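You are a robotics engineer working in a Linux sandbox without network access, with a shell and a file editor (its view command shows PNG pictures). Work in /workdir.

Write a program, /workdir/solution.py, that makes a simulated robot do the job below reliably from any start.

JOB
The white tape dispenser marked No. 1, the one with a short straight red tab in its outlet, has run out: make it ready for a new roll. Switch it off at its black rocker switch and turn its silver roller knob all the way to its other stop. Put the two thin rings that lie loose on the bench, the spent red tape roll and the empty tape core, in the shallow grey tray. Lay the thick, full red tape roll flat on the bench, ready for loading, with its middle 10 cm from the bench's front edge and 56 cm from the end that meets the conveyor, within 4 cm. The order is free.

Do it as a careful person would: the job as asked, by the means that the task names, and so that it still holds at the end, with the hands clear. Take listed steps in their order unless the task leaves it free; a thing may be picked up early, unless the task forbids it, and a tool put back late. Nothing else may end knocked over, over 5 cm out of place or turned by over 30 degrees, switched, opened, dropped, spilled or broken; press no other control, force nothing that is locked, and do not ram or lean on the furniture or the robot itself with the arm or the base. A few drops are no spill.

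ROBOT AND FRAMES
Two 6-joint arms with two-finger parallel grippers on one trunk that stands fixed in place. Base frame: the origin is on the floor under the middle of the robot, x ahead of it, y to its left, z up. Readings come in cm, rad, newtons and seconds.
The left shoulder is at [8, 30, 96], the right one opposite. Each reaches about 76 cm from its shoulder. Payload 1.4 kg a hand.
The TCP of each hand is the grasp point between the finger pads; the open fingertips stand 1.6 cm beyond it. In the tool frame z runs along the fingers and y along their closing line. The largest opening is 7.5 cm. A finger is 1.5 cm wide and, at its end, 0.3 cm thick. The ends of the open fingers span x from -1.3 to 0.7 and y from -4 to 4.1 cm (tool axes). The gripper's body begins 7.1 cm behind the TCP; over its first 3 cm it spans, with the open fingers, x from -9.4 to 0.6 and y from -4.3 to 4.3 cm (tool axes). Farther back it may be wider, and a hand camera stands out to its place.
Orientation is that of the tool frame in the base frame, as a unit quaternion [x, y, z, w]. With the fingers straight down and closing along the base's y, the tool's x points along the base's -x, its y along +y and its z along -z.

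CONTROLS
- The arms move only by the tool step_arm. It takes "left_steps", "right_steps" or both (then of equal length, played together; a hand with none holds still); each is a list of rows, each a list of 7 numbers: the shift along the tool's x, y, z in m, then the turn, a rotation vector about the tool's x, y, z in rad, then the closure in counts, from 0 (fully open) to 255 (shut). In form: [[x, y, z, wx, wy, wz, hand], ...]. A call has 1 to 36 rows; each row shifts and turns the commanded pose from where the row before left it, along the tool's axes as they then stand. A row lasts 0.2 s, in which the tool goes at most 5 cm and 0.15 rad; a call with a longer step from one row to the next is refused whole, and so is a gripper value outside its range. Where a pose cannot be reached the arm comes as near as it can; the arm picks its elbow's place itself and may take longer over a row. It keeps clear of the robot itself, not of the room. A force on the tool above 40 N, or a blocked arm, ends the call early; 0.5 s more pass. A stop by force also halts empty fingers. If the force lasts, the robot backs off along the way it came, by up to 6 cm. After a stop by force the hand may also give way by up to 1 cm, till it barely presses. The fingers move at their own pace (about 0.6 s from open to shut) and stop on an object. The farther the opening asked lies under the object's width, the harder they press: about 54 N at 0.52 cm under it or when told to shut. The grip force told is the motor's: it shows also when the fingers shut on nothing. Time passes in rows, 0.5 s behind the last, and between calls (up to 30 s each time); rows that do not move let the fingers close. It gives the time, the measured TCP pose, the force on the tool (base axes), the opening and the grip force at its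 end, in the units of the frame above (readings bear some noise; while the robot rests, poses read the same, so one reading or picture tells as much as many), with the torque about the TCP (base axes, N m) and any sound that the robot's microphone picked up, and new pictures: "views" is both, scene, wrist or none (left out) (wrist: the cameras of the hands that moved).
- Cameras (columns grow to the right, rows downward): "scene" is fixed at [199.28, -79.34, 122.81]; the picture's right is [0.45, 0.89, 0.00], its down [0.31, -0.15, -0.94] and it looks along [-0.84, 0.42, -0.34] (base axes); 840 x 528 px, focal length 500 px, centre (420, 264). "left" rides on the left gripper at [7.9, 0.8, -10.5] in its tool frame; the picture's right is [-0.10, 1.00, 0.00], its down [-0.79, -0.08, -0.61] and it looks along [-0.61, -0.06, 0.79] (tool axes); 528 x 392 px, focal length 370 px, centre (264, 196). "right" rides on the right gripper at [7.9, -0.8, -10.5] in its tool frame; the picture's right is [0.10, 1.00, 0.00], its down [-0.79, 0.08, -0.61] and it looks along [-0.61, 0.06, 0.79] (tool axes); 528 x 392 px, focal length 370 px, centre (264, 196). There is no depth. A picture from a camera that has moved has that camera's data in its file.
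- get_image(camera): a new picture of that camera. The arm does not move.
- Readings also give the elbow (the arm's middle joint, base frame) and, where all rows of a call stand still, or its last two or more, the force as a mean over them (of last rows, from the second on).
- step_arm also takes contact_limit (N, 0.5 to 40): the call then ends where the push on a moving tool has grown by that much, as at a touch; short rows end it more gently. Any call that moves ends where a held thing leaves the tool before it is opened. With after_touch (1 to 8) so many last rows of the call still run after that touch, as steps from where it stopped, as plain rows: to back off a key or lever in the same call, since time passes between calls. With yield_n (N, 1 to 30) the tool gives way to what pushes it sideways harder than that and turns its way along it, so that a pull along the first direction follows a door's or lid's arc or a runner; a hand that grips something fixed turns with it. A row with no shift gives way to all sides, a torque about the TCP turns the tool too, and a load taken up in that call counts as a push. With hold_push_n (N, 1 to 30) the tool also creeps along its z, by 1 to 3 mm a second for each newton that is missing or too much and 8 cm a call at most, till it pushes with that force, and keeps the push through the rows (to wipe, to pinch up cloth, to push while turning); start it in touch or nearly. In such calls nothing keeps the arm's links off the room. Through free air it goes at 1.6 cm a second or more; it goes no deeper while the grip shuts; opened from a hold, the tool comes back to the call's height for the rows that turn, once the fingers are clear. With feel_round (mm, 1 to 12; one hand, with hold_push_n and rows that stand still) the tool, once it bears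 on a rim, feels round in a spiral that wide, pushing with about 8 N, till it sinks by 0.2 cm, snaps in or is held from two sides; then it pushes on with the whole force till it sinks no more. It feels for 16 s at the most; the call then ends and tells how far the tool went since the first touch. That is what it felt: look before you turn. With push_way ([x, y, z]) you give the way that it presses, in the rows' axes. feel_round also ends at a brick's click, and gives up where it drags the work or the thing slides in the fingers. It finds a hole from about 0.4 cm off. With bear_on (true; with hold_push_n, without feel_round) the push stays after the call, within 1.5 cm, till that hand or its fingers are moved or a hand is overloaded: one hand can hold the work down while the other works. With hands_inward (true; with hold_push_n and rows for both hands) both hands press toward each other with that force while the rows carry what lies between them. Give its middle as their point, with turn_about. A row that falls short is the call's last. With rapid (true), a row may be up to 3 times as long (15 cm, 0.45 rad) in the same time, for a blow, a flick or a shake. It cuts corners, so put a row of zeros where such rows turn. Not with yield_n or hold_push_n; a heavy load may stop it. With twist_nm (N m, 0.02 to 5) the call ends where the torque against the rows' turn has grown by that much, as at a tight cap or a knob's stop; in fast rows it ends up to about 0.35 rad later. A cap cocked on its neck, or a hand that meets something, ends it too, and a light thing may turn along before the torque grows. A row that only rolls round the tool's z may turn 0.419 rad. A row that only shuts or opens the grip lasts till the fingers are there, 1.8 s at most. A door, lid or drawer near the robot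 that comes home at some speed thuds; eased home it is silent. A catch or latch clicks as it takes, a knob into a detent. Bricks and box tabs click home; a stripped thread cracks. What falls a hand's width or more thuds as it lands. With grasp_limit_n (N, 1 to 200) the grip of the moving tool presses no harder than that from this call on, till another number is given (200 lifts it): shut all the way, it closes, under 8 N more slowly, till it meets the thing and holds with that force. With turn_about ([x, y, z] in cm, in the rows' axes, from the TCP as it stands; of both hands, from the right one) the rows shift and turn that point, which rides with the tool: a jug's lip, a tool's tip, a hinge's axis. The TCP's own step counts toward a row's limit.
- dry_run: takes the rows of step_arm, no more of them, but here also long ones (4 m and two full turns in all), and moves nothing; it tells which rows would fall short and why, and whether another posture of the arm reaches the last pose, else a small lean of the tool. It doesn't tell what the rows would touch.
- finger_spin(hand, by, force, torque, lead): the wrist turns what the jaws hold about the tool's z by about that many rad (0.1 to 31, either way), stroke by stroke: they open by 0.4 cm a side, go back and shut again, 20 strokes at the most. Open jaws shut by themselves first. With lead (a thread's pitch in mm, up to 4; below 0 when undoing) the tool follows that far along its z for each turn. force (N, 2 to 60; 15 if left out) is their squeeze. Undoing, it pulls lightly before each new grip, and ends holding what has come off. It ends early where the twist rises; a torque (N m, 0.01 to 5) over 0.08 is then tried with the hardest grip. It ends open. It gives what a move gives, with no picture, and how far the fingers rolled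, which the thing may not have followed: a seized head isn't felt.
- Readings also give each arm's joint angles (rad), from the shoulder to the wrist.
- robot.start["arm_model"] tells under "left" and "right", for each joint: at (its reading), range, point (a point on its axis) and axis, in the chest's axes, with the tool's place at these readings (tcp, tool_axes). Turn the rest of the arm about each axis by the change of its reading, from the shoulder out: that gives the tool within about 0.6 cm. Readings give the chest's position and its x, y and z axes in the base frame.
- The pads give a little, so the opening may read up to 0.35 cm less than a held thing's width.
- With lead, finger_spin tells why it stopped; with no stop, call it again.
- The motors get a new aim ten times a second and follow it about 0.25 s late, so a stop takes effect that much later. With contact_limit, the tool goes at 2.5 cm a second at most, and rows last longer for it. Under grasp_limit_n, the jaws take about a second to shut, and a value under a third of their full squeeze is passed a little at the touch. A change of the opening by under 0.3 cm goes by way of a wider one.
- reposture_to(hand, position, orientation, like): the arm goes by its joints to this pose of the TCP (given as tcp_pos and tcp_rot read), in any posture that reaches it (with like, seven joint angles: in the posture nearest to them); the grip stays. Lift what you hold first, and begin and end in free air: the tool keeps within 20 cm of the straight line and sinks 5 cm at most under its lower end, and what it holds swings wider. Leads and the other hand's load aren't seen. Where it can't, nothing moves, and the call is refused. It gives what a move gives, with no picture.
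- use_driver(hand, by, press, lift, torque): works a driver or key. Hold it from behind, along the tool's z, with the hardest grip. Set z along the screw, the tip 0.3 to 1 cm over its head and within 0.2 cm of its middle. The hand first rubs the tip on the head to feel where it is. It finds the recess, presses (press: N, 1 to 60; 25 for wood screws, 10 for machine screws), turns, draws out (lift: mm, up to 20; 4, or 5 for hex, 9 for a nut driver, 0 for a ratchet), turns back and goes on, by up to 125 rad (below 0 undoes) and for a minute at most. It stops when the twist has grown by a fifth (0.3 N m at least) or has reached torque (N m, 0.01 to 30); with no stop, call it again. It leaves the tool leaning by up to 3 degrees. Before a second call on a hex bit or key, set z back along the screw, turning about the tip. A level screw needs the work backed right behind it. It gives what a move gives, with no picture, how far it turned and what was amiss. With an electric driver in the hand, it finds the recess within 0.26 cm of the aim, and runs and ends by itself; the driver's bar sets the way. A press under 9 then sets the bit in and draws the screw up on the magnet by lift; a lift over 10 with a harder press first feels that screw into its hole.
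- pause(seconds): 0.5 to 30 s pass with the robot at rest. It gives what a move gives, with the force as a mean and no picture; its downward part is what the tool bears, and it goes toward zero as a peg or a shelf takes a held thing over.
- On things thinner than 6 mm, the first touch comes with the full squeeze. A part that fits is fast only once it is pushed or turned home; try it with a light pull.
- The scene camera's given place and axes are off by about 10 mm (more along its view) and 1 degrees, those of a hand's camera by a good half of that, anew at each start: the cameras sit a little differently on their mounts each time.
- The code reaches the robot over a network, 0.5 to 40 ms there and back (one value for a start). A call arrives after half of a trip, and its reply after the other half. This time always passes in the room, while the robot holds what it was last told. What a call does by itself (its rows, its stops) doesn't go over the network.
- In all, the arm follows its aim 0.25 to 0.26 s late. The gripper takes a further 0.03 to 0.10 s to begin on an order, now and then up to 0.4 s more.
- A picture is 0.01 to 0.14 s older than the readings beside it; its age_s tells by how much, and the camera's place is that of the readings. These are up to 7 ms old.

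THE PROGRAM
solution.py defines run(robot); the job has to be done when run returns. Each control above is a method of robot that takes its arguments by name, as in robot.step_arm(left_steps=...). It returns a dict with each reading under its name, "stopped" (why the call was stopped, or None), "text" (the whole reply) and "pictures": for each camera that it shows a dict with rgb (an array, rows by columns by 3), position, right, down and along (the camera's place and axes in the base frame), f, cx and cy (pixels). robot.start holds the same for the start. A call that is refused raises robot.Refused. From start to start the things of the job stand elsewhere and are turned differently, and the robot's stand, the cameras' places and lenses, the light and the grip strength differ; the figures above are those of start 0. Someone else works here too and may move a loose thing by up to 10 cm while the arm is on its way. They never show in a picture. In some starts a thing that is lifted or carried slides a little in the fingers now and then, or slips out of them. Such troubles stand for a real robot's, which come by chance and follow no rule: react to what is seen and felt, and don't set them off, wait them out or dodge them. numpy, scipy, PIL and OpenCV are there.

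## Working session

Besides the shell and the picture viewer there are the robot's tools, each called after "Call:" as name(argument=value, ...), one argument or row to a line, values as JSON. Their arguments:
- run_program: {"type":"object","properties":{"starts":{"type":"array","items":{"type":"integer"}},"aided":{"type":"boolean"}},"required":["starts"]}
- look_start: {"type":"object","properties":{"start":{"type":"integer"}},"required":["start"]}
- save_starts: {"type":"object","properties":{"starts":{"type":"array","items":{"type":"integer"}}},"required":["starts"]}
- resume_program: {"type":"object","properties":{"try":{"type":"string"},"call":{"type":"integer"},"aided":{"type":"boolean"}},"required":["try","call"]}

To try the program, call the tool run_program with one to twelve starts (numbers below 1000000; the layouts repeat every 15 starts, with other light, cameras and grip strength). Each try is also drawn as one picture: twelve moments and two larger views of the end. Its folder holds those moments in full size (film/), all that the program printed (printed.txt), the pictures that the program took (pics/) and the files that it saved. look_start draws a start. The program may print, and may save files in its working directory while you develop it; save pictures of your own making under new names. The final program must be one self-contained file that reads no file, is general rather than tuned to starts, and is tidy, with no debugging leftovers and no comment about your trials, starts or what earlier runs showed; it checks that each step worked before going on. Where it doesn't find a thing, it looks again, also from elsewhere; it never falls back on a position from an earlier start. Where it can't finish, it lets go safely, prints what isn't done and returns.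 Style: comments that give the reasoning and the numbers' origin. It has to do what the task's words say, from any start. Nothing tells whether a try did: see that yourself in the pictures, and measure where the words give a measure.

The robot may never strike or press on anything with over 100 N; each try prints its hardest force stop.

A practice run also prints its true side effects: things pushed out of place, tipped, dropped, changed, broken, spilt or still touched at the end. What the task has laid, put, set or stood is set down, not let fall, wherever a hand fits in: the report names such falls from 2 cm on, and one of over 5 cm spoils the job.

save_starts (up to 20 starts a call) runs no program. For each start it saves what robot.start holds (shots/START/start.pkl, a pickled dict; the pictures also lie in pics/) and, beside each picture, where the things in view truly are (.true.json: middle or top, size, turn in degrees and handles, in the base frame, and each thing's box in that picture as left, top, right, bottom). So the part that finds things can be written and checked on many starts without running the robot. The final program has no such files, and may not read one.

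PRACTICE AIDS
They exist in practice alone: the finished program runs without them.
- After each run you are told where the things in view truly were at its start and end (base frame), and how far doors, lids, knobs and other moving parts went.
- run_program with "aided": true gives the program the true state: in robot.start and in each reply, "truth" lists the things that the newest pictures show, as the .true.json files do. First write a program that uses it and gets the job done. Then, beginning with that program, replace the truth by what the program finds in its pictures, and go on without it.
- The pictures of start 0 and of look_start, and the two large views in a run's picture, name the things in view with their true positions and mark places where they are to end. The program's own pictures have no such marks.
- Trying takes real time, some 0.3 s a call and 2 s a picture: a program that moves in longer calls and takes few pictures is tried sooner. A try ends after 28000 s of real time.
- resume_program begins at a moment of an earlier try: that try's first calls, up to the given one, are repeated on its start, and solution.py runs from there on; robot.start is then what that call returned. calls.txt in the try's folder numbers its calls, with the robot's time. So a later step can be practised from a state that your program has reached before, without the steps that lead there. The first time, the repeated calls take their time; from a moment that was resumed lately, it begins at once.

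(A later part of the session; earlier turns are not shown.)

```bash
cd /workdir/dev; cat f_job.py
```

```text
# ----------------------------------------------------------------------------------------------
# The job.
# ----------------------------------------------------------------------------------------------

FROM_FRONT, FROM_END = 10.0, 56.0  # cm, where the full roll's middle is to lie
TRAY_FLOOR = 0.4                   # cm, the thickness of the tray's bottom
AREA = plan_grid((30, 90), (-75, 65))  # what the arms reach of a bench that stands before them
# Places of the TCP (cm) and the hand's lean (rad) for looking over the bench from above all that
# stands on it. The first three are always used; the others when something is missing.
LOOKOUTS = {
    "right": [(29, -31, 105, 0.35), (33, -20, 108, 0.45), (35, -34, 109, 0.49),
              (30, -46, 106, 0.4), (34, -8, 107, 0.42), (42, -28, 109, 0.55)],
    "left": [(34, 32, 102, 0.26), (40, 16, 103, 0.35), (41, 2, 102, 0.35), (48, 12, 99, 0.35),
             (48, 34, 99, 0.35), (50, -1, 96, 0.45), (34, 46, 102, 0.3), (30, 10, 102, 0.2)]}

# By this much (cm) the jaws are wider than a ring's wall as they come down on it and let it go.
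SPARE, PLAY = 2.8, 1.4
WAYS = pinches([-1, 1], PITCHES, SLANTS)

Held = collections.namedtuple("Held", "way ring")  # the pinch, and the ring as it lay


class Job:
    def __init__(self, robot):
        self.left, self.right = Arm(robot, "left"), Arm(robot, "right")
        self.arm = self.right  # the one at work
        self.troubles = Trouble, robot.Refused
        self.dispensers, self.dispenser, self.knob_way = [], None, None
        self.front_points, self.inward, self.end_point = [], None, None
        self.tray, self.rings, self.held, self.surveyed = None, [], None, False

    # -- getting about --------------------------------------------------------------------------

    def solids(self, without=None):
        solids = [solid for dispenser in self.dispensers for solid in dispenser_solids(dispenser)]
        if self.tray is not None:
            self.tray.place[2] = self.arm.bench
            solids += tray_solids(self.tray)
        return solids + [disc(self.base_of(ring), ring.frame, ring.outer) for ring in self.rings
                         if ring is not without]

    def travel(self, p, R):
        """Go round what is known to stand on the bench, to the pose or as near as is free."""
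        arm, solids = self.arm, self.solids()
        balls, backs = hand_balls(arm.width), (0, 7)
        if self.held is not None:  # a load stays over the bench
            balls, backs = np.vstack([balls, self.held.way.load(self.held.ring.outer)]), (0,)
        for rise in range(15):
            end = arm.within_reach(p + rise * UP, R)
            if clearance(end, R, balls, solids, arm.bench) > 1.0:
                break
        *over, _ = route(arm, end, R, balls, solids, arm.bench, backs)
        if over:
            arm.go(*over[0], within=0.8)
        if not arm.follow(over[1:] + [(end, R)]):
            raise Trouble(f"the {arm.side} arm was stopped on its way")

    def to_lookout(self, index):
        *p, lean = LOOKOUTS[self.arm.side][index]
        self.travel(np.array(p, float), self.arm.facing(p, lean))

    def park(self):
        p = np.array([*(self.arm.reach.foot + [22, 0]), self.arm.bench + 25])
        self.travel(p, self.arm.facing(p, 0.3))

    def wake(self):
        """Rise clear of everything, and find the camera's mount from three different pictures."""
        arm, shots = self.arm, []
        p = np.array([*arm.p[:2], arm.bench + 23]) - 4 * level(arm.reach.heading(arm.p))
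        arm.go(arm.within_reach(p, arm.facing(p, 0.25)), arm.facing(p, 0.25))
        for index in range(len(LOOKOUTS[arm.side])):
            self.to_lookout(index)
            shots.append((arm.picture(), arm.p))
            if index >= 2:
                arm.mount = Mount(arm.side, [picture for picture, _ in shots])
                print("   mount", arm.side, arm.mount.offset, arm.mount.match)  #DBG
                if arm.mount.match > 0.75:
                    break
        return shots

    def views(self):
        """Views from the lookouts, one after the other, for as long as they are asked for."""
        arm = self.arm
        shots = self.wake() if arm.mount is None else []
        for shot in shots:
            yield arm.view(*shot)
        for index in range(len(shots), len(LOOKOUTS[arm.side])):
            self.to_lookout(index)
            yield arm.look()

    # -- the dispenser --------------------------------------------------------------------------

    def top(self, doubt=0.6):
        return self.arm.bench + HOUSING_HEIGHT, doubt

    def find_dispenser(self):
        """Find the dispensers, and look into their outlets for the one with the short tab."""
        arm, found, checked = self.arm, [], []
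        self.dispenser = None
        for count, view in enumerate(self.views(), 1):
            seen = find_dispensers(view, AREA, self.top(1.5))
            if seen:
                arm.learn(view, seen[0])
            found = distinct(found + seen, 8)
            if count < 3:
                continue
            self.dispensers = found
            for one in sorted(found, key=lambda d: -d.place[1]):
                if all(one.distance(place) > 8 for place in checked) and self.has_short_tab(one):
                    self.dispenser = one
                    return
                checked.append(one.place)
        raise Trouble("no dispenser with a short tab is to be seen")

    def has_short_tab(self, dispenser):
        """From 21 cm before it, its panel shows between the fingers and the tape above them."""
        arm = self.arm
        for before, aside in ((21, 1.5), (24, -1)):
            self.travel(dispenser.at([-before, aside, 11]), tool_frame(dispenser.yaw, 0.4))
            view = arm.look()
            seen = fit_dispenser(view, dispenser.anew(), self.top(1.5), reaches=(16, 10, 7, 5, 3, 3))
            hanging = hanging_tape(view, seen) if seen.fit > 0.75 else None
            print("   tab", seen.state, seen.fit, hanging)  #DBG
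            if hanging is not None:
                self.note_front_edge(view, seen.tilt)
                return hanging < 0.25
        return False

    def sight_dispenser(self):
        arm, old = self.arm, self.dispenser
        view = arm.look()
        seen = fit_dispenser(view, old.anew(), self.top(), reaches=(20, 14, 10, 7, 5, 3, 3))
        print("   disp", seen.state, round(seen.fit, 2), round(seen.seen, 2), "tip", seen.local(arm.tip), state())  #DBG
        if seen.fit < 0.7 or seen.distance(old.place) > 3:
            self.dispenser = None
            raise Trouble("the dispenser is not where it was")
        arm.learn(view, seen)
        self.dispensers = [seen if d is old else d for d in self.dispensers]
        self.dispenser = seen
        return view

    def lean_for(self, local, swings=(0.0,)):
        """The fingers stand upright at a lean of 26 degrees; more is taken for reach."""
        arm, point = self.arm, self.dispenser.at(local)
        for lean in np.radians([26, 29, 32, 35, 38, 41]):
            frames = [arm.facing(point, lean, swing) for swing in swings]
            if all(arm.room(point + 2.5 * UP - R @ TIP, R) > 1.2 for R in frames):
                return lean
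        raise Trouble("the dispenser is out of reach")

    def tips_to(self, local, R, **options):
        p = self.dispenser.at(local) - R @ TIP
        self.arm.go(self.arm.within_reach(p, R), R, **options)

    def hover_over(self, local, R):
        """Bring the tips 5 cm over this point of the dispenser's top, and look."""
        self.travel(self.dispenser.at(local + 5 * UP) - R @ TIP, R)
        return self.sight_dispenser()

    def switch_off(self):
        """Press the rocker's "O" end, the far one, with the shut fingertips."""
        arm = self.arm
        if self.dispenser is None:
            self.find_dispenser()
        # The "O" half runs from 0 to 1.05 cm behind the rocker's axis; the next key begins at 1.85.
        spot = np.array([0.6, 0.0, 0.0])
        R = arm.facing(self.dispenser.place, self.lean_for(spot))
        self.hover_over(spot + [-2, 0, 3], R)
        arm.bench = self.dispenser.place[2] - HOUSING_HEIGHT
        arm.jaws(0)
        # The rocker takes about 7 N, and the arm gives 1 cm for 9 N.
        for beyond in (1.3, 1.7, None):
            if self.read_rocker(R):
                return arm.jaws(OPEN)
            if beyond is None:
                raise Trouble("the rocker does not go over")
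            # Coming down in stages takes up the joints' lag before the aim counts.
            for height in (3.2, 2.0, 1.5, 1.5, 1.5, 1.5):
                self.tips_to(spot + height * UP, R, step=1.0)
                self.sight_dispenser()
                miss = self.dispenser.local(arm.tip) - spot
                if height < 2.1 and abs(miss[0]) < 0.2 and abs(miss[1]) < 0.35:
                    break
            else:
                raise Trouble("the fingertips do not settle over the rocker")
            # An arm that gives way upward also stretches, by a fifth as much; the aim undoes that.
            aim = spot + ROCKER - beyond * np.array([0.2, 0, 1])
            arm.feel(self.dispenser.at(aim) - R @ TIP, R, step=0.3)
            print("   pressed", self.dispenser.local(arm.tip), arm.force)  #DBG
            arm.rise(4.5)

    def read_rocker(self, R):
        """Whether it is off. Its face can glare from one place, so there are several."""
        for spot in ((-0.8, 0, -0.5), (-2, 0, 0), (-1.5, 1.5, -0.5), (-1.5, -1.5, 1)):
            off = rocker_is_off(self.hover_over(np.array(spot), R), self.dispenser)
            if off is not None:
                return off
        raise Trouble("the rocker's marks cannot be read")

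    def turn_knob(self):
        """Turn the knob in strokes about its upright axis, till it stands at its other stop."""
        arm, axis = self.arm, KNOB * [1, 1, 0]
        if self.dispenser is None:
            self.find_dispenser()
        longest = np.radians(64)  # the leaning wrist swings 32 degrees to either side
        lean = self.lean_for(axis, (-longest / 2, longest / 2))
        arm.jaws(4.5)  # 1.3 cm to spare at either side of the knob
        overrun = False
        for _ in range(7):
            pointer = self.read_knob(lean)
            if self.knob_way is None:
                self.knob_way = -np.sign(pointer)
            left = KNOB_STOP - self.knob_way * pointer
            print("   knob", np.degrees(pointer), state())  #DBG
            if overrun and left < np.radians(12):  # the pointer is read to some 8 degrees
                return arm.jaws(OPEN)
            # The last stroke goes on for 30 degrees, with the light grip slipping at the stop.
            stroke = min(max(left, 0) + np.radians(30), longest)
            overrun = stroke < longest
            R = arm.facing(self.dispenser.at(axis), lean, -self.knob_way * stroke / 2)
            self.hover_over(axis, R)
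            self.tips_to(axis + 3.2 * UP, R, step=1.0)
            self.sight_dispenser()
            # The tips go down to just over the knob's skirt, so that the pads hold its upper half.
            arm.feel(self.dispenser.at(axis + 0.95 * UP) - R @ TIP, R)
            arm.jaws(0, grasp_limit_n=15)
            print("   gripped", self.dispenser.local(arm.tip), arm.width)  #DBG
            if 1.4 < arm.width < 2.1:  # the knob is 1.8 cm thick
                turns = about(UP, self.knob_way * np.linspace(0, stroke, 9)[1:])
                middle = np.array([*self.dispenser.at(axis)[:2], arm.tip[2]])
                arm.follow([(middle - Q @ TIP, Q) for Q in turns @ arm.R])
            else:
                overrun = False
            arm.jaws(4.5)
            arm.rise(4.5)
        raise Trouble("the knob does not come to its other stop")

    def read_knob(self, lean):
        axis = KNOB * [1, 1, 0]
        for swing in (0.0, 0.4, -0.4):  # the silver top can glare from one side
            R = self.arm.facing(self.dispenser.at(axis), lean, swing)
            pointer = knob_pointer(self.hover_over(axis, R), self.dispenser)
            if pointer is not None and abs(pointer) < KNOB_STOP + 0.25:
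                return pointer
        raise Trouble("the knob's pointer cannot be read")

    # -- the bench ------------------------------------------------------------------------------

    def note_front_edge(self, view, tilt=(0, 0)):
        edge = find_front_edge(view, tilt, self.arm.bench)
        if edge is not None:
            self.front_points.append(edge[0])
            self.inward = edge[1] if self.inward is None else self.inward
        return edge

    def front(self):
        """The front edge as a point and the inward direction.

        One view gives its direction only as well as the hand's attitude is read, so that comes
        from points that lie far apart. The median drops a view that took the wrong line.
        """
        if not self.front_points:
            raise Trouble("the bench's front edge is not to be seen")
        points = np.array(self.front_points)
        slopes = [(a - b)[0] / (a - b)[1] for a, b in itertools.combinations(points, 2)
                  if abs((a - b)[1]) > 25]
        inward = level(-np.arctan(np.median(slopes))) if slopes else self.inward
        middle = points.mean(0)
        return middle + inward * np.median((points - middle) @ inward), inward

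    def find_end(self):
        """Follow the front edge to the right till the rail shows, then measure it from close by."""
        arm = self.arm
        if arm.skew is None:
            self.find_dispenser()
        for view in self.views() if not self.front_points else ():
            if self.note_front_edge(view):
                break
        point, inward = self.front()
        along = np.cross(UP, inward)
        last = min((d.place - point) @ along for d in self.dispensers)

        def look(corner, offset, lean):
            p = corner + offset[0] * inward + offset[1] * along + offset[2] * UP
            self.travel(p, arm.facing(p, lean))
            view = arm.look()
            self.note_front_edge(view)
            end = find_bench_end(view, (corner, inward))
            return None if end is None else end - inward * ((end - point) @ inward)
        for beyond in (20, 12, 30):
            corner = look(point + (last - beyond) * along, (-10, 9, 22), 0.21)
            for offset in ((1, 5, 9), (-2, 7, 11)) if corner is not None else ():
                close = look(corner, offset, 0.3)
                if close is not None and np.linalg.norm(close - corner) < 5:
                    self.end_point = close
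                    return
        raise Trouble("the bench's end at the conveyor is not to be seen")

    def goal(self):
        if self.end_point is None:
            raise Trouble("the bench's end has not been found")
        point, inward = self.front()
        corner = self.end_point - inward * ((self.end_point - point) @ inward)
        goal = corner + FROM_FRONT * inward + FROM_END * np.cross(UP, inward)
< truncated lines 307-387 >
...ts))
        # The first ring has to leave a good spot for the second.
        ease = [pinch_costs(self.arm, WAYS, spot, THIN, PLAY, tray_solids(self.tray)).min()
                for spot in spots]
        apart = np.linalg.norm(spots[:, None] - spots, axis=-1) > 2 * THIN + 0.9
        costs = np.minimum(np.where(apart, ease, np.inf).min(1), 20)
        return spots, costs - costs.min()

    def goal_target(self, _ring):
        """Of the 4 cm that the task allows, up to 2 may be spent on keeping off other things."""
        shifts = np.vstack([0 * UP, *(r * level(np.arange(8) * np.pi / 4) for r in (1, 2))])
        return self.goal() + shifts, 2.0 * np.sum(shifts ** 2, 1)

    def nearer_target(self, ring):
        """Spots on the bench before the ring, which cost what it takes to pick it up there."""
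        point, inward = self.front()
        spots = np.array([ring.place - nearer * inward + aside * np.cross(UP, inward)
                          for nearer in (4, 6, 8, 10, 12, 15) for aside in (-3, -1.5, 0, 1.5, 3)])
        spots = spots[(spots - point) @ inward > ring.outer + 2] * [1, 1, 0]
        costs = [pinch_costs(self.left, WAYS, spot + self.left.bench * UP, ring.outer, SPARE,
                             self.solids(ring)).min() for spot in spots]
        return lambda _ring: (spots + self.arm.bench * UP, np.array(costs))

    def placings(self, ways, ring, target):
        """The target's spots, and the cost of each way to set the ring down at each."""
        solids, (spots, costs) = self.solids(ring), target(ring)
        circle = level(np.linspace(0, 2 * np.pi, 36))
        outline = np.vstack([ring.outer * circle, BORE * circle]) + 1.5 * UP
        table = np.full((len(spots), len(ways.flip)), np.inf)
        for row, spot, cost in zip(table, spots, costs):
            gap = min(solid(spot + outline).min() for solid in solids)
            if gap > 0.3:
                row[:] = (pinch_costs(self.arm, ways, spot, ring.outer, PLAY, solids) + cost
                          + 2 * max(1.2 - gap, 0))
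        return spots, table

    def pickings(self, ways, ring):
        """What has failed costs more, so that the next try is another."""
        ways = ways.on(ring)
        costs = pinch_costs(self.arm, ways, self.base_of(ring), ring.outer, SPARE, self.solids(ring))
        return costs + sum(2 * np.exp(-(angle_between(ways.R, R) / 0.4) ** 2)
                           for R in self.arm.tried)

    def best_pinch(self, ring, target):
        """The pinch for which picking up and setting down together cost least, and that cost."""
        kinds = 2 * len(PITCHES)
        picking = self.pickings(WAYS, ring).reshape(kinds, -1)
        placing = self.placings(WAYS, ring, target)[1].min(0, initial=np.inf)
        costs = picking + placing.reshape(kinds, -1).min(1, keepdims=True)
        print("   pinch", self.arm.side, round(picking.ravel()[costs.argmin()], 1), round(costs.min(), 1), show(WAYS[costs.argmin()]))  #DBG
        return WAYS[costs.argmin()].on(ring), costs.min()

    def sight_ring(self, ring, way, back):
        """Bring the ring's place, and the bench's height as this hand reads it, up to date.

        Backing along the fingers keeps the ring in the picture. Where the pinch's own attitude
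        leaves no room for that, the nearest one that does is taken.
        """
        arm, ways, base = self.arm, WAYS.on(ring), self.base_of(ring)
        p = ways.tcp(base, ring.outer, ring.wall + SPARE) - back * ways.R[:, :, 2] + UP
        free = ((clearance(p, ways.R, hand_balls(arm.width), self.solids(), arm.bench) > 1.0)
                & (arm.room(p, ways.R) > 0.5))
        best = np.argmin(angle_between(ways.R, way.R) + 9 * ~free)
        self.travel(p[best], ways.R[best])
        view = arm.look()
        view.tray = self.tray
        seen = fit_ring(view, ring.outer, ring.anew(), (base[2], 0.8 if ring.flat else 1.5),
                        reaches=(24, 16, 10, 7, 5, 3, 3), spread=2.0)
        print("   ring", seen.place, np.degrees(seen.lean), round(seen.fit, 2), round(seen.seen, 2), "tip", self.arm.tip, show(ways[best]), rings())  #DBG
        if seen.fit < 0.55 or seen.seen < 0.3 or seen.distance(ring.place) > 3.5:
            raise Trouble("a ring is not where it was")
        ring.place[:], ring.lean = seen.place, seen.lean
        if ring.flat and seen.place[2] > base[2] + 1.5:  # it lies on another ring
            ring.lean = np.zeros(2)
        if ring.flat:
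            arm.bench += seen.place[2] - base[2]

    def approach(self, ring, target):
        """Come up to the ring with two looks at it, or more if they change the pinch."""
        self.arm.jaws(ring.wall + SPARE)
        way, cost = self.best_pinch(ring, target)
        for back in (12, 7, 7, 7):
            if not np.isfinite(cost):
                break
            self.sight_ring(ring, way, back)
            way = way.on(ring)
            if back == 12 or not np.isfinite(self.pickings(way[None], ring)[0]):
                way, cost = self.best_pinch(ring, target)
            if back == 7 and angle_between(way.R, self.arm.R) < 0.5:
                break
        if not np.isfinite(cost):
            raise Trouble("there is no way to take hold of a ring and set it down")
        return way

    def pick(self, ring, target):
        """Pinch the ring's wall and lift it."""
        arm, self.surveyed = self.arm, False
        way, base = self.approach(ring, target), self.base_of(ring)
        arm.tried.append(way.R)
        p = way.tcp(base, ring.outer, ring.wall + SPARE)
        up = arm.way_up(p, way.R, way.up)
        if angle_between(arm.R, way.R) > 0.25:
            self.travel(p + LIFT * up, way.R)
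        arm.go(p + 3.2 * up, way.R, within=0.35, step=1.2)
        # Aiming 0.4 cm into the bench makes sure of a deep hold; a ring's top is 2 cm higher.
        if arm.lower(p - 0.4 * way.up, way.R) > 1.5:
            raise Trouble("a finger came down on something")
        print("   down", arm.p - p, arm.force)  #DBG
        # Slanted fingers lift the lower tip as they close, so the hand sinks meanwhile.
        sink = p - way.tcp(base, ring.outer, ring.wall)
        arm.jaws(ring.wall + SPARE / 2)
        arm.follow([(arm.p - sink / 2, arm.R)])
        arm.closure = 255
        arm.follow([(arm.p - sink / 2, arm.R)], grasp_limit_n=200)
        arm.jaws(0)
        print("   shut", arm.p - p, arm.force, arm.width)  #DBG
        self.held = Held(way, ring)
        self.check_hold()
        self.rings.remove(ring)
        arm.rise(LIFT, within=0.8, step=1.5)
        self.check_hold()

    def holds(self):
        """The opening reads up to 0.35 cm less than the wall is thick, and 0.02 on nothing."""
        wall = self.held.ring.wall
        return max(wall - 0.6, 0.08) < self.arm.width < wall + 0.9

    def check_hold(self):
        if not self.holds():
            raise Trouble("the ring is not in the fingers")

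    def find_tray_again(self):
        """With a ring in the hand, look steeply down from over the tray's near end."""
        for back, height, lean in ((11, 14, 0.3), (12, 20, 0.25)):
            p = self.tray.place - back * level(self.arm.reach.heading(self.tray.place))
            self.travel(p + height * UP, self.arm.facing(p, lean))
            for tray in find_tray(self.arm.look(), AREA, self.floor(), self.tray, seen=0.25):
                print("   tray again", tray.state, round(tray.fit, 2), round(tray.seen, 2), rings())  #DBG
                for ring in filter(self.in_tray, self.rings):  # these have gone along with it
                    ring.place[:2] = tray.at(self.tray.local(ring.place))[:2]
                self.tray = tray
                return
        raise Trouble("the tray is not where it was")

    def carry(self, target):
        """Carry the ring over its spot; gives the TCP and the attitude that set it down."""
        held, ring = self.held
        ways = pinches([held.flip], [held.pitch], SLANTS)
        for looked_again in (False, True):
            spots, costs = self.placings(ways, ring, target)
            if not np.isfinite(costs.min()):
                raise Trouble("there is no room for the hand to set it down")
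            which, how = np.unravel_index(costs.argmin(), costs.shape)
            way = ways[how]
            print("   place", spots[which], round(costs.min(), 1), show(way))  #DBG
            p = way.tcp(spots[which], ring.outer, ring.wall)
            self.travel(p + LIFT * self.arm.way_up(p, way.R), way.R)
            self.check_hold()
            if (target != self.tray_target or looked_again
                    or tray_shows_at(self.arm.look(), self.tray)):
                return p, way.R
            self.find_tray_again()

    def set_down(self, p, R):
        """Lower the ring till it stands, and let it go."""
        arm = self.arm
        up = arm.way_up(p, R)
        arm.go(p + 6 * up, R, within=0.5, step=1.5)
        arm.feel(p + 2.5 * up, R)
        short = arm.lower(p - 0.3 * UP, R)
        print("   low", arm.p - p, arm.force, arm.width, rings())  #DBG
        self.check_hold()
        # A ring that was pinched at a slant hangs up to 1.5 cm lower; the tray's rim is 5 cm high.
        if short > 2.6:
            raise Trouble("the ring came down on something")
        self.release()

    def release(self):
        """Open bit by bit, so that a ring held at a slant tips flat between the fingers."""
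        for _ in range(4):
            self.arm.jaws(self.arm.width + PLAY / 4)
        self.held = None
        self.arm.rise(4, step=1.0)
        self.arm.rise(5)

    def shift(self, ring, target):
        self.pick(ring, target)
        self.set_down(*self.carry(target))
        self.arm.tried.clear()

    def move_ring(self, ring, target):
        """The left hand reaches tray and goal. A ring that it gets at only with its fingers
        slanted by over 35 degrees (cost 9) is first brought nearer, by whichever hand does so
        more easily."""
        if self.pickings(WAYS, ring).min() > 9:
            nearer, costs = self.nearer_target(ring), {}
            for self.arm in (self.right, self.left):
                if self.arm.mount is not None:
                    costs[self.arm] = self.best_pinch(ring, nearer)[1]
            if min(costs, key=costs.get) is self.right and np.isfinite(costs[self.right]):
                self.park()
                self.arm = self.right
                self.attempt(lambda: self.shift(ring, nearer), 1)
                self.attempt(self.park, 2)
                self.arm = self.left
                return
            if not np.isfinite(self.best_pinch(ring, target)[1]):
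                target = nearer
        self.shift(ring, target)

    def clear_rings(self):
        """Put the thin rings in the tray, the handier first; each time a new look tells the rest."""
        for _ in range(6):
            self.survey()
            loose = [ring for ring in self.of_size(THIN) if not self.stowed(ring)]
            if not loose:
                break
            ring = min(loose, key=lambda one: self.pickings(WAYS, one).min())
            # One that has dropped into the tray's middle leaves no room, and is set aside first.
            if self.placings(WAYS, ring, self.tray_target)[1].min() > 15:
                ring, *_ = self.others_in_tray(ring) + [ring]
            self.move_ring(ring, self.tray_target)
        if sum(map(self.stowed, self.of_size(THIN))) < 2:
            raise Trouble("not both thin rings are to be seen in the tray")

    def stowed(self, ring):
        """In the tray; one that stands up over the rim is laid flat if the hand gets at it."""
        top = ring.at([0, 0, RING_HEIGHT])[2] + ring.outer * np.hypot(*ring.frame[2, :2])
        return self.in_tray(ring) and (top < self.arm.bench + TRAY_HEIGHT + 0.5
                                       or self.pickings(WAYS, ring).min() > 12)

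    def find_roll(self):
        self.survey()
        if not self.of_size(THICK):
            raise Trouble("the full roll is not to be seen")
        return self.of_size(THICK)[0]

    def lay_roll(self):
        """The spot is taken within 2 cm of the goal, and is seen to about 0.7 cm."""
        for _ in range(3):
            self.move_ring(self.find_roll(), self.goal_target)
            roll = self.find_roll()
            print("   goal", self.goal(), roll.place)  #DBG
            if roll.flat and not self.in_tray(roll) and roll.distance(self.goal()) < 2.7:
                return
        raise Trouble("the full roll does not lie at its place")

    # -- the whole ------------------------------------------------------------------------------

    def back_off(self):
        """After trouble: put what is held back where it lay, and lift the hand clear."""
        arm = self.arm
        if self.held is not None and self.holds():
            way, ring = self.held
            p = way.tcp(self.base_of(ring), ring.outer, ring.wall)
            if arm.p[2] < p[2] + LIFT - 1:
                arm.rise(p[2] + LIFT - arm.p[2], step=1.5)
            self.travel(p + LIFT * arm.way_up(p, way.R), way.R)
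            arm.lower(p - 0.3 * UP, way.R)
            self.release()
        self.held, self.surveyed = None, False
        arm.jaws(min(arm.width + 1.0, OPEN))
        arm.rise(6, step=1.5)
        arm.jaws(OPEN)

    def attempt(self, step, tries):
        """Run a step, from a new look after each trouble; gives the last trouble, or None."""
        for _ in range(tries):
            try:
                print("==", step.__name__); TAG[0] = step.__name__[:4]  #DBG
                return step()
            except self.troubles as trouble:
                print("TROUBLE", trouble, rings())  #DBG
                last = trouble
            with contextlib.suppress(*self.troubles):
                self.back_off()
        return last

    def work(self, arm, steps):
        """Gives for each step the trouble that it ended with, or None."""
        self.arm = arm
        steps = steps + [(self.park, 2, f"taking the {arm.side} hand clear")]
        return {name: self.attempt(step, tries) for step, tries, name in steps}


def run(robot):
    job = Job(robot)
    stowing = "putting the thin rings in the tray"
    ends = job.work(job.right, [(job.switch_off, 3, "switching the dispenser off"),
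                                (job.turn_knob, 3, "turning the roller knob"),
                                (job.find_end, 2, "measuring the place for the full roll")])
    # The thin rings lie where the full roll is to go. A last look makes sure they are still in.
    ends.update(job.work(job.left, [(job.clear_rings, 6, stowing),
                                    (job.lay_roll, 6, "laying the full roll ready"),
                                    (job.clear_rings, 2, stowing)]))
    for name, trouble in ends.items():
        if trouble is not None:
            print(f"Not done: {name} ({trouble}).")
```

```bash
cd /workdir/dev; sed -n 305,390p f_job.py; cat view.py; cat spy.py; python view.py ../runs/018_start53 '^(8|9|10|11|51)swit' 3 1
```

```text
        corner = self.end_point - inward * ((self.end_point - point) @ inward)
        goal = corner + FROM_FRONT * inward + FROM_END * np.cross(UP, inward)
        return np.array([*goal[:2], self.arm.bench])

    # -- the rings ------------------------------------------------------------------------------

    def floor(self):
        return self.arm.bench, 0.5

    def in_tray(self, ring):
        return np.all(np.abs(self.tray.local(ring.place)[:2]) < TRAY_RIM - BORE / 2)

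    def base_of(self, ring):
        z = self.arm.bench + TRAY_FLOOR * self.in_tray(ring) if ring.flat else ring.place[2]
        return np.array([*ring.place[:2], z])

    def find_tray_in(self, views):
        """The view that shows the tray best also gives the hand's tilt in all of them."""
        trays = [(tray, view) for view in views
                 for tray in find_tray(view, AREA, self.floor(), self.tray)]
        if not trays:
            return False
        self.tray, best = max(trays, key=lambda pair: pair[0].fit * pair[0].seen)
        self.arm.learn(best, self.tray)
        for view in views:
            view.straighten(self.arm.tilt(view.tcp))
        return True

    def square_up(self, views):
        """The front edge's direction in single views shows how far the hand's heading is off."""
        edges = [edge for edge in map(self.note_front_edge, views) if edge is not None]
        if len(edges) >= 2:
            errors = [np.cross(inward, self.front()[1])[2] for _, inward in edges]
            self.arm.skew[2] = np.clip(np.median(errors), -0.12, 0.12)
            print("   yaw", np.array(errors), self.front())  #DBG
            for view in views:
                view.straighten(self.arm.tilt(view.tcp))
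            self.find_tray_in(views)

    def survey(self):
        """Find the tray, both thin rings and the full roll, unless all is as it was last seen."""
        if self.surveyed:
            return
        self.arm.jaws(OPEN)
        first, more, views = self.tray is None, self.views(), []
        for view in more:
            views.append(view)
            if len(views) >= 3 and self.find_tray_in(views):
                break
        else:
            raise Trouble("the tray is not to be seen")
        if first:
            self.square_up(views)
        found = []
        for batch in itertools.chain([views], ([view] for view in more)):
            for finder in (find_flat_rings, find_leaning_rings):
                for view, outer in itertools.product(batch, (THIN, THICK)):
                    view.tray = self.tray
                    found += finder(view, outer, AREA, self.floor())
                self.rings = distinct(found, 3.5)  # where both sizes fit, the better counts
                self.rings = self.of_size(THIN)[:2] + self.of_size(THICK)[:1]
                print("   survey", len(batch), finder.__name__[5:9], *[f"{s.place}{np.degrees(s.lean) if not s.flat else ''}{s.fit:.2f}/{s.seen:.2f}" for s in [self.tray] + self.rings], f"{self.tray.yaw:.2f}", rings())  #DBG
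                # A full roll that has dropped into the tray covers what else is in it.
                if len(self.rings) == 3 or any(map(self.in_tray, self.of_size(THICK))):
                    if first:
                        self.arm.bench = np.median([ring.place[2] for ring in self.rings])
                    self.surveyed = True
                    return

    def of_size(self, outer):
        return [ring for ring in self.rings if ring.outer == outer]

    def others_in_tray(self, ring):
        return [other for other in self.of_size(THIN) if other is not ring and self.in_tray(other)]

    # A target gives the spots where a ring may be set down, and a cost for each.

    def tray_target(self, ring):
        x, y = TRAY_FOOT - THIN - 1.1  # 1.1 cm off the walls
        spots = self.tray.at([(a, b, 0) for a in np.linspace(-x, x, 11) for b in (-y, 0, y)])
        spots[:, 2] = self.arm.bench + TRAY_FLOOR
        if self.others_in_tray(ring):
            return spots, np.zeros(len(spots))
        # The first ring has to leave a good spot for the second.
        ease = [pinch_costs(self.arm, WAYS, spot, THIN, PLAY, tray_solids(self.tray)).min()
                for spot in spots]
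import re,pickle,sys,cv2,numpy as np
def load(run):
    import glob
    L=pickle.load(open(glob.glob(f'/workdir/runs/{run}*/**/log.pkl',recursive=True)[0],'rb'))
    for d in L:
        for p in d.get('pictures',{}).values():
            if p['rgb'].ndim<3: p['rgb']=cv2.imdecode(p['rgb'],1)
    return L
def sheet(ims,n=3,out='/tmp/a.png',s=1.0):
    ims=[cv2.resize(i,None,fx=s,fy=s,interpolation=cv2.INTER_CUBIC if s>1 else cv2.INTER_AREA) for i in ims]
    h=max(i.shape[0] for i in ims); w=max(i.shape[1] for i in ims)
    ims=[np.pad(i,((0,h-i.shape[0]),(0,w-i.shape[1]),(0,0))) for i in ims]
    while len(ims)%n: ims.append(np.zeros_like(ims[0]))
    cv2.imwrite(out,np.vstack([np.hstack(ims[i:i+n]) for i in range(0,len(ims),n)]))
if __name__=='__main__':
    L=load(sys.argv[1]); tags=sys.argv[2].split(',')
    ims=[]
    for d in L:
        if any(re.fullmatch(t,d['tag']) or re.fullmatch(r'\d+'+t,d['tag']) for t in tags):
            for c,p in d.get('pictures',{}).items():
                if c=='scene' and len(sys.argv)<6: continue
                im=p['rgb'][:,:,::-1].copy(); cv2.putText(im,d['tag']+' '+c[0],(5,15),0,.5,(0,255,255),1); ims.append(im)
    sheet(ims,int(sys.argv[3]) if len(sys.argv)>3 else 3,s=float(sys.argv[4]) if len(sys.argv)>4 else 1)


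import pickle, time, zlib
LOG=[]; TRUTH={}; TAG=['']
np.set_printoptions(precision=2,suppress=True,linewidth=170,legacy='1.25')
class Spy:
    def __init__(self,robot):
        self._r=robot; self.Refused=robot.Refused; self.start=robot.start; self._keep('start',{},robot.start)
    def _keep(self,name,kw,r):
        d={k:v for k,v in r.items() if k not in ('arm_model','text','truth')}; d['call']=name; d['kw']=kw; d['tag']=f'{len(LOG)}{TAG[0]}'
        d['pictures']={c:{**p,'rgb':cv2.imencode('.jpg',p['rgb'],[1,97,cv2.IMWRITE_JPEG_SAMPLING_FACTOR,cv2.IMWRITE_JPEG_SAMPLING_FACTOR_444])[1]} for c,p in (r.get('pictures') or {}).items()}
        for t in r.get('truth',[]) or []: TRUTH[t['name']]=t
        if r.get('truth'): d['truth']=[t for t in r['truth'] if t['name'] in ('spent tape roll','empty tape core','tape roll','waste tray','bench dispenser corner','first tape dispenser')]
        LOG.append(d)
    def __getattr__(self,name):
        def f(**kw):
            r=getattr(self._r,name)(**kw); self._keep(name,kw,r); return r
        return f
def state(): return [TRUTH.get('first dispenser '+n,{}).get('now') for n in ('power switch','roller knob')] if TRUTH else ''
def rings(): return f'#{len(LOG)-1} '+' '.join(f"{n[:4]}{TRUTH[n]['centre']}{TRUTH[n]['tilt']}" for n in ('spent tape roll','empty tape core','tape roll','waste tray') if n in TRUTH)
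def show(P): return f'[f{P.flip} p{np.degrees(P.pitch):.0f} a{np.degrees(P.azimuth):.0f} s{np.degrees(P.slant):.0f}]'
def dump(): pickle.dump(LOG,open('log.pkl','wb'))
import builtins
DBG=open('dbg.txt','w')
def print(*a):
    builtins.print(*a,file=DBG,flush=True)
    if str(a[0]).startswith(('Not done','calls')): builtins.print(*a)
_run=run
def run(robot):
    t=time.time()
    try: _run(Spy(robot))
    finally: dump(); print('calls',len(LOG),'time',[d['time_s'] for d in LOG if 'time_s' in d][-1],'real',round(time.time()-t),'cpu',round(time.process_time()))
```

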